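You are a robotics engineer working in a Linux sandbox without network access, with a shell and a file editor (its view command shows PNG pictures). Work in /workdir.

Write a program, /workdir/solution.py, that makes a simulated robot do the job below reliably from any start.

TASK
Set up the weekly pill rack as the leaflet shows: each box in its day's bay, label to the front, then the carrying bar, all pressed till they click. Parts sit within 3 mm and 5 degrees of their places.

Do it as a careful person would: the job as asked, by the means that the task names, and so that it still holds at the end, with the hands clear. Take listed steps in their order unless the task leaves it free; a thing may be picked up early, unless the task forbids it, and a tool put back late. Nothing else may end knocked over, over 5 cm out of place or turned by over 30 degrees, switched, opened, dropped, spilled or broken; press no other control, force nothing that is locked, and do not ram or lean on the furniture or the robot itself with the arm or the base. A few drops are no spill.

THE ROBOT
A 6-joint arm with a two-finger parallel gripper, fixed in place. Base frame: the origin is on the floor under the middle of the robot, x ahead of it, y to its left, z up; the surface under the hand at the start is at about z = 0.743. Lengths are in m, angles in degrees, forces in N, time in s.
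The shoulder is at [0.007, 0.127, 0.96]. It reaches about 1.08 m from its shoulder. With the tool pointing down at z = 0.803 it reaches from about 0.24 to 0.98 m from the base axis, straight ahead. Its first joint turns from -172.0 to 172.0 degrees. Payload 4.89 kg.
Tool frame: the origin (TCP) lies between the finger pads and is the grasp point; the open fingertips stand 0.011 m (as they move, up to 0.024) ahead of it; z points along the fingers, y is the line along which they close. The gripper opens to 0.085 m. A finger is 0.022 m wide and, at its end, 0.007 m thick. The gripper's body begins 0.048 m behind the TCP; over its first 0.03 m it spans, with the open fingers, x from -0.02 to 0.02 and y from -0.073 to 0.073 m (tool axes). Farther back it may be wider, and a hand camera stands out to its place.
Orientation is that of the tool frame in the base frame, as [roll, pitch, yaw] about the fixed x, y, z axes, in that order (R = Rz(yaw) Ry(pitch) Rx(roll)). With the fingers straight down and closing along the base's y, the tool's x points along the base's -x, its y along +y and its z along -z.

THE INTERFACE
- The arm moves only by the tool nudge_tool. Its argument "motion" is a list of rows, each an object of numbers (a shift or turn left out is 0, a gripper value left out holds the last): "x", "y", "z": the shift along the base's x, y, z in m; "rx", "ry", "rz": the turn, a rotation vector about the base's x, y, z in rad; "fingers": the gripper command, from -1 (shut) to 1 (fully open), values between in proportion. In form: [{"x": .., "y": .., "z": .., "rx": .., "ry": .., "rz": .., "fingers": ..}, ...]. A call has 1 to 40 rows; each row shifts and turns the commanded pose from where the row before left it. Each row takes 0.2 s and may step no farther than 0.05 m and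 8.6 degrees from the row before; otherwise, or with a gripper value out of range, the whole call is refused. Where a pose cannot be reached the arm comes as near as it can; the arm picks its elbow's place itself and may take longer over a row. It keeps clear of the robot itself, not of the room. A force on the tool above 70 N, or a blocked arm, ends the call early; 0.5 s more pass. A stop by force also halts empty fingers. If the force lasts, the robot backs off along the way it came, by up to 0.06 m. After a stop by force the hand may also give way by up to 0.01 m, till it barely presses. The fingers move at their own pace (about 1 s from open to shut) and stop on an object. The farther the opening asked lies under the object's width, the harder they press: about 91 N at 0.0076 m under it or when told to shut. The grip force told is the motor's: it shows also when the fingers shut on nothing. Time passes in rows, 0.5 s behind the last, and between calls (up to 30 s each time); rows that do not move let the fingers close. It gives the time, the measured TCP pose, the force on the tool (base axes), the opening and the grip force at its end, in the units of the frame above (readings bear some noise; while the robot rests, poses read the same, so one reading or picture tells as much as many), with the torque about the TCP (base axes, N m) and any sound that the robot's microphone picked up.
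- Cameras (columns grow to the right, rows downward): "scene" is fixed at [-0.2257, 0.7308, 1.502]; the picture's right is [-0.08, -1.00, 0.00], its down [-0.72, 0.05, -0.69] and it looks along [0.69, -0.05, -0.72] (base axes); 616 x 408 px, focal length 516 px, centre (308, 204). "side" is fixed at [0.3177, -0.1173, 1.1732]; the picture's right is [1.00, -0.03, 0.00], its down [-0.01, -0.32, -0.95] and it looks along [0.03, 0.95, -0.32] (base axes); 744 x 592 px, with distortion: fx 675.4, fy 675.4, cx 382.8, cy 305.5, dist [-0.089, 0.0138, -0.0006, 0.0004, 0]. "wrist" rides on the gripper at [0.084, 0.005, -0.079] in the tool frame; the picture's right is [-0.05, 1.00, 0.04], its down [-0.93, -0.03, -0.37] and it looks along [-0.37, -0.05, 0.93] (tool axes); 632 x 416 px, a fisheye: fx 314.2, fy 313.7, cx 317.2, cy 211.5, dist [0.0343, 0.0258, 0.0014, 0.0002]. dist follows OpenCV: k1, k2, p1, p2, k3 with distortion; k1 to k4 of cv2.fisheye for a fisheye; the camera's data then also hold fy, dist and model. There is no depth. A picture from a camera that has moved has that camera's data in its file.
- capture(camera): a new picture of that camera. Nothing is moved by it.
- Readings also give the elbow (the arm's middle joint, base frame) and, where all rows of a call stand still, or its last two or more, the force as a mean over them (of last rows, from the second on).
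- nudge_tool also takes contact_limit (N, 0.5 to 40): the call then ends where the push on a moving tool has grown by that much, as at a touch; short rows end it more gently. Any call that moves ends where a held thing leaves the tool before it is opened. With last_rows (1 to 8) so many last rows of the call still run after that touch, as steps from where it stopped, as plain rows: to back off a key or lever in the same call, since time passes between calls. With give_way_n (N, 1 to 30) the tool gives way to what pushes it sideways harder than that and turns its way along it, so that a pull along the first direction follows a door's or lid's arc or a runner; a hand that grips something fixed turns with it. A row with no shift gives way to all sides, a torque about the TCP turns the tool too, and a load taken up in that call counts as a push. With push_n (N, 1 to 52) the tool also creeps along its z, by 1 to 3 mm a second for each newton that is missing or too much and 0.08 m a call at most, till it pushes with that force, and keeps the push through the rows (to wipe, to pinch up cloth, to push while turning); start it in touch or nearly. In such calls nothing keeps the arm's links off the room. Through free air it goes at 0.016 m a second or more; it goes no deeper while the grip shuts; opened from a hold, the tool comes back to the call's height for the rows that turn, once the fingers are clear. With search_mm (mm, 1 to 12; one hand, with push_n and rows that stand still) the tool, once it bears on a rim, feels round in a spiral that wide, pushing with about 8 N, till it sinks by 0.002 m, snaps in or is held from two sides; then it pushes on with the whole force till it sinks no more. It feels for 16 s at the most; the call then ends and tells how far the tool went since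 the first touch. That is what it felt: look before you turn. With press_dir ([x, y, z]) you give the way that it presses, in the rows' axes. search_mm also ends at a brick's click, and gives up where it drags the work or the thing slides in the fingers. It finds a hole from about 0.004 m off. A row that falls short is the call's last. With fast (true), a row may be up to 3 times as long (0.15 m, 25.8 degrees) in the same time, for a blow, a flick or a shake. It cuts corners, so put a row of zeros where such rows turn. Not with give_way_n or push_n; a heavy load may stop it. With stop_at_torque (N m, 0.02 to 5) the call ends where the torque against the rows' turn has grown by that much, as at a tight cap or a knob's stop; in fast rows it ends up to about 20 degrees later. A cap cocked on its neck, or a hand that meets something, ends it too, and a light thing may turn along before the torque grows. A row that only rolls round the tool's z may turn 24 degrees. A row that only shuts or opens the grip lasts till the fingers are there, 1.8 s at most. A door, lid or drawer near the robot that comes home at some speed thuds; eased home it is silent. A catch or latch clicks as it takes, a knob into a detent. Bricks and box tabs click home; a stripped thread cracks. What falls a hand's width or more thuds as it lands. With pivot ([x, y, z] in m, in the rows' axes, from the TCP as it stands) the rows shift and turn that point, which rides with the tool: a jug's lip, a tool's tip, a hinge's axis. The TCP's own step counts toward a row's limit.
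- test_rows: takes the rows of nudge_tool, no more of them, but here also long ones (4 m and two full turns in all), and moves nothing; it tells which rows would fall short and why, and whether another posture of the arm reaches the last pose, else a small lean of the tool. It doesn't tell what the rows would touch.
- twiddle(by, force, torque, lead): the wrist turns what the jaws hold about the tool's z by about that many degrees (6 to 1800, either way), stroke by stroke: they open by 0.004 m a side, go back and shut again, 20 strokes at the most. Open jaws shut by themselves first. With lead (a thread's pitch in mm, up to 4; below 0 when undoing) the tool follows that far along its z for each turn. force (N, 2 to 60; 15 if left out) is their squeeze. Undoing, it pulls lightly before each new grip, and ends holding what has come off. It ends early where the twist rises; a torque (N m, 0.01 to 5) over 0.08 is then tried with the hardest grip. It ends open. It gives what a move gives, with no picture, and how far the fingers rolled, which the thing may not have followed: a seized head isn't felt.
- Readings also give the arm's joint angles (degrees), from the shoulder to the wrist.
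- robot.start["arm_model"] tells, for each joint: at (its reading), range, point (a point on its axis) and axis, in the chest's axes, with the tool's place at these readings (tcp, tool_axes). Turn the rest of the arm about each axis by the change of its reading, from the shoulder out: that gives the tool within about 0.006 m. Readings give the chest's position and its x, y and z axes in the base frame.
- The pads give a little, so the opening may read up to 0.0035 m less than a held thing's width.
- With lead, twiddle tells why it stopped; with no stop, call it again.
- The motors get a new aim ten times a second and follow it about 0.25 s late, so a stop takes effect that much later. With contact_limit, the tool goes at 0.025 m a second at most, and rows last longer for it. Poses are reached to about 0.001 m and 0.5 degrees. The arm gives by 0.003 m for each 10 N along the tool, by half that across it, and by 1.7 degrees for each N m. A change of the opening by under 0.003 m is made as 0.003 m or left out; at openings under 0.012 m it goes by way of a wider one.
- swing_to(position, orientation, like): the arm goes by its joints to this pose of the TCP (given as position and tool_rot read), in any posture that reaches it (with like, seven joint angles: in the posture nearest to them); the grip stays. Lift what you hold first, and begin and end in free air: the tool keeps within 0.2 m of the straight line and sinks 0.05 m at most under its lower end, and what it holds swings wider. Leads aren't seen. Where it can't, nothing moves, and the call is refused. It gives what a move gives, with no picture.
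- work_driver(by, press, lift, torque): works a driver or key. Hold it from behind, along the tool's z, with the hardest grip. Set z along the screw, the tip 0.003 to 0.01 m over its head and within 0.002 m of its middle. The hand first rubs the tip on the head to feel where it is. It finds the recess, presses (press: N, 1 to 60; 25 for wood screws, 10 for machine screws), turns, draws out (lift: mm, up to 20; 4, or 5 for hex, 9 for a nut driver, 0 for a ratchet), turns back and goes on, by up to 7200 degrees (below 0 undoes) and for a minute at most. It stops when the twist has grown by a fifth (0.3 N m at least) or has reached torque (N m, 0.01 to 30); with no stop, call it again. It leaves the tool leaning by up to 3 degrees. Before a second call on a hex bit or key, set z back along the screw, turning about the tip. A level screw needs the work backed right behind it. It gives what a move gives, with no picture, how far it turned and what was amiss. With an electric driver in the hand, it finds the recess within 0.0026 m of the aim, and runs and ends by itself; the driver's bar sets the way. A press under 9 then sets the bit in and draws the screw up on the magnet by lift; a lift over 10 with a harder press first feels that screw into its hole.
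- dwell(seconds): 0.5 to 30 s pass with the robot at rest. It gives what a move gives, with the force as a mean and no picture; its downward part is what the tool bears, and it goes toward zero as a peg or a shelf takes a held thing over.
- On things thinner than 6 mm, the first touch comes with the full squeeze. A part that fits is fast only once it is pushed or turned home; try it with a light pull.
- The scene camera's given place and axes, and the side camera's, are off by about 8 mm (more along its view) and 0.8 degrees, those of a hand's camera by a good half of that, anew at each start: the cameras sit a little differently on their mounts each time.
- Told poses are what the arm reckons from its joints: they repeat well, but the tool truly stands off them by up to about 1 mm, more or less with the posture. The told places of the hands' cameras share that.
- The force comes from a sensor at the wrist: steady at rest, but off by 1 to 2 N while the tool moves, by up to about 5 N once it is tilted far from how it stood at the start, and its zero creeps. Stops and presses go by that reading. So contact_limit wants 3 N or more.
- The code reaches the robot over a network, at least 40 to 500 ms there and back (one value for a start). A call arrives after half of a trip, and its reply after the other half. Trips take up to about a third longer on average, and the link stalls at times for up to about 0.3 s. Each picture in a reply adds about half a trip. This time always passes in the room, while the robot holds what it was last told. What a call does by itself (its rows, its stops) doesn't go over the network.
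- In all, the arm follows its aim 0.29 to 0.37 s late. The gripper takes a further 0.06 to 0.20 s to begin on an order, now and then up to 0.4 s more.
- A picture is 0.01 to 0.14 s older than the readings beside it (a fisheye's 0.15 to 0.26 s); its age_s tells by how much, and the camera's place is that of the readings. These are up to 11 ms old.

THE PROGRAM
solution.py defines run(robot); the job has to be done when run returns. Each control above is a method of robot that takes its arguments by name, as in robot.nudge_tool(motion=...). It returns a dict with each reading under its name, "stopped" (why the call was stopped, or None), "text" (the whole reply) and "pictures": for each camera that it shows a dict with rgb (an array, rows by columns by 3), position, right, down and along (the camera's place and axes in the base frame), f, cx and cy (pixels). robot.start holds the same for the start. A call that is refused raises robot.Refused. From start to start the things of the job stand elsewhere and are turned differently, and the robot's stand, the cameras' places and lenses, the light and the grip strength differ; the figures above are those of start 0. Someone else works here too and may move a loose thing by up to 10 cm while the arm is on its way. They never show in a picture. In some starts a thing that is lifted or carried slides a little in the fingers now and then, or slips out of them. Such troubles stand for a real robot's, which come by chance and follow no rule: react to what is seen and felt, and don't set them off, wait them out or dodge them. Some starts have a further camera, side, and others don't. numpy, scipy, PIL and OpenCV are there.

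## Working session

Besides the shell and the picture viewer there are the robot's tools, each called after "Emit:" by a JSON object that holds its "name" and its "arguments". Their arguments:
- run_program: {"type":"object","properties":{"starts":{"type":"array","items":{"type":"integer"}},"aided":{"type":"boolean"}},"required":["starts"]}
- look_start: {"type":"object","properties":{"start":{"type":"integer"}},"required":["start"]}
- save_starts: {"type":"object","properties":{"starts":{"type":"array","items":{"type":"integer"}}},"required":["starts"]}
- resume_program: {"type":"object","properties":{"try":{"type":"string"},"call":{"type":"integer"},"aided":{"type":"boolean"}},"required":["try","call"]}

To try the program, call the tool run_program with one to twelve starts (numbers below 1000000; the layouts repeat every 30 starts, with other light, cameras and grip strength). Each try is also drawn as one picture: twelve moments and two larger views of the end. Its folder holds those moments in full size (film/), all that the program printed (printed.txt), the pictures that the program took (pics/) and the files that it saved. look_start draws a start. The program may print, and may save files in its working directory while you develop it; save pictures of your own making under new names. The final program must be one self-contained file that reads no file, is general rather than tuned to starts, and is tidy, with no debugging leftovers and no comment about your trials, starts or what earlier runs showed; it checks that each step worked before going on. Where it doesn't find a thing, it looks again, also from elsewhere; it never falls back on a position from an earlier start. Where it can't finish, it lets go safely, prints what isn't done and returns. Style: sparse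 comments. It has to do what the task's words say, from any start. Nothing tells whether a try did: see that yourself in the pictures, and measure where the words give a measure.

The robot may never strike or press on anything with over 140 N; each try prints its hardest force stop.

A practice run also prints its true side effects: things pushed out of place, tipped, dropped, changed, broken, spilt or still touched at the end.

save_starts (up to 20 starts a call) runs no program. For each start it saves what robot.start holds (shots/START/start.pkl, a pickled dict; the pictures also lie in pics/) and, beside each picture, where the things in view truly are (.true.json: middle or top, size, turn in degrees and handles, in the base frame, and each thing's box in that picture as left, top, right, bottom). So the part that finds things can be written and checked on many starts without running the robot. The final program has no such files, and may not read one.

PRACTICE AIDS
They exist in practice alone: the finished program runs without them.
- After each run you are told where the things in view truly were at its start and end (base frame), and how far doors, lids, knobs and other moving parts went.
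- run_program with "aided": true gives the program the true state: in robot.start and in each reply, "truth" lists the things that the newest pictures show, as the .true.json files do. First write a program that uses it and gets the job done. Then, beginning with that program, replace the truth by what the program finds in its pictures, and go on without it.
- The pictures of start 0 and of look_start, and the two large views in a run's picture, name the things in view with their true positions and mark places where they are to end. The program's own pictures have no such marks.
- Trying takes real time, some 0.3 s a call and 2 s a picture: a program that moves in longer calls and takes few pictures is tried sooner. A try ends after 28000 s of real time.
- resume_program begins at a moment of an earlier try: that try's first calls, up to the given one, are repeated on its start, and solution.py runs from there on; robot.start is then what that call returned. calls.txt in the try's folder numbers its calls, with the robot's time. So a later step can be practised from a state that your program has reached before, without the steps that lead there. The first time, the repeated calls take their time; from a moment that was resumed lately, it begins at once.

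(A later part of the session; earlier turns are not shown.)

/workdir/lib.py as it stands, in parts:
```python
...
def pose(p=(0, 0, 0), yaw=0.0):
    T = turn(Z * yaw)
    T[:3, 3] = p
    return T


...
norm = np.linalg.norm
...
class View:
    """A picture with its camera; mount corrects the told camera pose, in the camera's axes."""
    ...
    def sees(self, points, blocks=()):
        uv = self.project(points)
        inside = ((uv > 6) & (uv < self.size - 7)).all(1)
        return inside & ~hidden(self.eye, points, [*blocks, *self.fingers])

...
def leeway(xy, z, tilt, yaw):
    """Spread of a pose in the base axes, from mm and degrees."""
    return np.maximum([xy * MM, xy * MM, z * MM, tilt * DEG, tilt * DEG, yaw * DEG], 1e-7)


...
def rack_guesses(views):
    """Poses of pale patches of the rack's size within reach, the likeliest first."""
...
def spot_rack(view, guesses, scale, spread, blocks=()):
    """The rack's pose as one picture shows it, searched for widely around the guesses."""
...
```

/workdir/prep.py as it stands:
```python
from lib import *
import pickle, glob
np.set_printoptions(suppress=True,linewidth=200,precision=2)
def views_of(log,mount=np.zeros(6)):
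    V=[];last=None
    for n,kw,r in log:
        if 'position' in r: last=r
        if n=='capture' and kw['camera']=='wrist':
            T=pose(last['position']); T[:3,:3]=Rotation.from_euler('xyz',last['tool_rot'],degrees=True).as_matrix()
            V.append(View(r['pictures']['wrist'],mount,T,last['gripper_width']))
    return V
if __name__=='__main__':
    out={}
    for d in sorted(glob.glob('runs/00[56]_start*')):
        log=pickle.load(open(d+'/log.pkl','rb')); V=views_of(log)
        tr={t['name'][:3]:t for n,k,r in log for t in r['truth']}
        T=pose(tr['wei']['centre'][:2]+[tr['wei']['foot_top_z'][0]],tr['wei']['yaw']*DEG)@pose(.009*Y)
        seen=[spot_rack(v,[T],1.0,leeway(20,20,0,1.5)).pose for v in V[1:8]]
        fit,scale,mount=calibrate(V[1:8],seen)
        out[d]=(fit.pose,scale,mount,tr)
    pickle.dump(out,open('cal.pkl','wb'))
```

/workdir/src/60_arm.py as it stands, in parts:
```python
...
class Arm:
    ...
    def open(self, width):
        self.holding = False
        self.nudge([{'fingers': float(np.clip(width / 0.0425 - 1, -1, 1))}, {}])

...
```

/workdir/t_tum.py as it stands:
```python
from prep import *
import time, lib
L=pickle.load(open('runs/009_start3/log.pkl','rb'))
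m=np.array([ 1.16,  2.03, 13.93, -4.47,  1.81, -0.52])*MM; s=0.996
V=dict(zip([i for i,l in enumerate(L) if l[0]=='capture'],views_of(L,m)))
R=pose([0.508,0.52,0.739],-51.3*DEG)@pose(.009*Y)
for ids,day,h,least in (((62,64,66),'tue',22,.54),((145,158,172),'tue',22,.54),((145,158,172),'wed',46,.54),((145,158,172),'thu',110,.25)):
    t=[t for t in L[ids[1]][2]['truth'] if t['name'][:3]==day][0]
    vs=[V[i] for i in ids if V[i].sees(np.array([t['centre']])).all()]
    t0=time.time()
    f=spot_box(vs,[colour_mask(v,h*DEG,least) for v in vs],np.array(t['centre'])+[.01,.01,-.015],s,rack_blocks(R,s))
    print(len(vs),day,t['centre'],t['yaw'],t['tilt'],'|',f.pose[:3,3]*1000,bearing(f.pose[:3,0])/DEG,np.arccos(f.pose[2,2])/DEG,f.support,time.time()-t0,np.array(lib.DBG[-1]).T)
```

```bash
cd /workdir && sed -i 's/(62,64,66)/(64,66,70)/' t_tum.py && python3 t_tum.py
```

```text
2 tue [0.485, 0.559, 0.772] 40.0 90 | [484.42 559.7  770.64] 141.07522901837353 91.17578238193539 0.9230769230769231 0.5523722171783447 [[0.84 0.85 0.6  0.84 0.82 0.63]
 [0.71 0.71 0.34 0.72 0.7  0.54]]
3 tue [0.486, 0.561, 0.771] -51.0 63 | [495.56 563.17 772.06] 17.962627683760434 96.46319999767715 0.40310077519379844 1.0407752990722656 [[0.3  0.3  0.3  0.31 0.33 0.4 ]
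 [0.32 0.34 0.36 0.32 0.42 0.45]]
2 wed [0.528, 0.529, 0.772] -30.0 71 | [516.75 531.13 758.08] 98.66094377795173 85.28728371850693 0.4864864864864865 0.7446243762969971 [[0.28 0.45 0.41 0.44 0.41 0.49]
 [0.32 0.3  0.43 0.39 0.37 0.39]]
2 thu [0.468, 0.501, 0.764] -59.0 28 | [467.48 500.68 762.42] -58.03880120439557 30.810338798573376 0.7563025210084033 0.686725378036499 [[0.54 0.48 0.48 0.76 0.61 0.62]
 [0.62 0.59 0.57 0.75 0.64 0.62]]
```

```bash
cd /workdir && cat > t_guess.py <<'EOF'
from prep import *
import json,time
for s in range(30):
    st=pickle.load(open(f'shots/{s}/start.pkl','rb'))
    tr={}
    for f in glob.glob(f'shots/{s}/pics/*.true.json'):
        for t in json.load(open(f))['things']: tr[t['name'][:3]]=t
    c=np.array(tr['wei']['centre'] if 'wei' in tr else np.array(tr['car']['centre'])-[.09,.09,0])
    t0=time.time()
    G=rack_guesses([View(p) for p in st['pictures'].values()])
    print(s,list(st['pictures']),'wei' in tr,[(round(norm(g[:2,3]-c[:2]),2),round(norm(g[:2,3]),2)) for g in G],round(time.time()-t0,1))
EOF
python3 t_guess.py | sed 's/np.float64//g'
```

```text
0 ['scene', 'wrist', 'side'] False [((0.01), (0.79))] 1.0
1 ['scene', 'wrist', 'side'] False [((0.02), (0.79))] 0.9
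2 ['scene', 'wrist', 'side'] False [((0.01), (0.76)), ((0.77), (0.72))] 0.9
3 ['scene', 'wrist', 'side'] True [((0.0), (0.73))] 0.9
4 ['scene', 'wrist', 'side'] True [((0.01), (0.77)), ((0.6), (0.41))] 0.9
5 ['scene', 'wrist', 'side'] False [((0.03), (0.69)), ((0.65), (0.93)), ((0.57), (0.52)), ((0.53), (0.61))] 0.9
6 ['scene', 'wrist', 'side'] True [((0.03), (0.7))] 0.9
7 ['scene', 'wrist', 'side'] True [((0.01), (0.74))] 0.9
8 ['scene', 'wrist', 'side'] True [((0.02), (0.79))] 0.9
9 ['scene', 'wrist', 'side'] False [((0.04), (0.81))] 0.9
10 ['scene', 'wrist', 'side'] False [((0.03), (0.72)), ((0.06), (0.8))] 0.9
11 ['scene', 'wrist', 'side'] True [((0.02), (0.71))] 0.8
12 ['scene', 'wrist', 'side'] True [((0.01), (0.72))] 0.9
13 ['scene', 'wrist', 'side'] True [((0.01), (0.69)), ((0.26), (0.91))] 0.9
14 ['scene', 'wrist', 'side'] False [((0.02), (0.82)), ((0.4), (0.41))] 0.9
15 ['scene', 'wrist', 'side'] True [((0.02), (0.72))] 0.9
16 ['scene', 'wrist', 'side'] False [((0.02), (0.75))] 0.9
17 ['scene', 'wrist', 'side'] False [((0.82), (0.69)), ((0.03), (0.68))] 0.9
18 ['scene', 'wrist', 'side'] True [((0.02), (0.73))] 0.9
19 ['scene', 'wrist', 'side'] True [((0.0), (0.7))] 0.9
20 ['scene', 'wrist', 'side'] True [((0.04), (0.75))] 0.9
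21 ['scene', 'wrist', 'side'] True [((0.01), (0.79))] 0.9
22 ['scene', 'wrist', 'side'] False [((0.04), (0.79))] 0.9
23 ['scene', 'wrist', 'side'] True [((0.02), (0.67))] 0.9
24 ['scene', 'wrist', 'side'] True [((0.01), (0.69))] 0.9
25 ['scene', 'wrist', 'side'] True [((0.02), (0.74))] 0.9
26 ['scene', 'wrist', 'side'] True [((0.01), (0.76))] 0.9
27 ['scene', 'wrist', 'side'] True [((0.01), (0.76))] 0.9
28 ['scene', 'wrist', 'side'] True [((0.03), (0.79))] 0.9
29 ['scene', 'wrist', 'side'] False [((0.03), (0.71))] 0.9
```

```bash
cd /workdir && cat > t_guess.py <<'EOF'
from prep import *
import json,time
for s in (2,4,5,10,13,14,17,26):
    st=pickle.load(open(f'shots/{s}/start.pkl','rb'))
    t0=time.time()
    V=[View(p) for p in st['pictures'].values()]
    G=rack_guesses(V)
    print(s,[[spot_rack(v,[g@pose(.009*Y)],1.0,leeway(20,20,0,3)).count if v.sees(g[None,:3,3]).all() else -1 for v in V] for g in G],round(time.time()-t0,1))
EOF
python3 t_guess.py | sed 's/np.float64//g'
```

```text
2 [[230, 216, 228], [-1, 21, 46]] 1.8
4 [[228, 233, 221], [60, -1, -1]] 1.6
5 [[207, 146, 221], [-1, -1, 60], [56, 75, -1], [64, 48, -1]] 2.4
10 [[232, 180, 229], [36, 69, 77]] 1.9
13 [[209, 236, 222], [65, 40, 67]] 1.9
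14 [[215, 239, 218], [58, 87, 49]] 1.9
17 [[-1, 9, -1], [230, -1, 229]] 1.4
26 [[232, 203, 220]] 1.3
```

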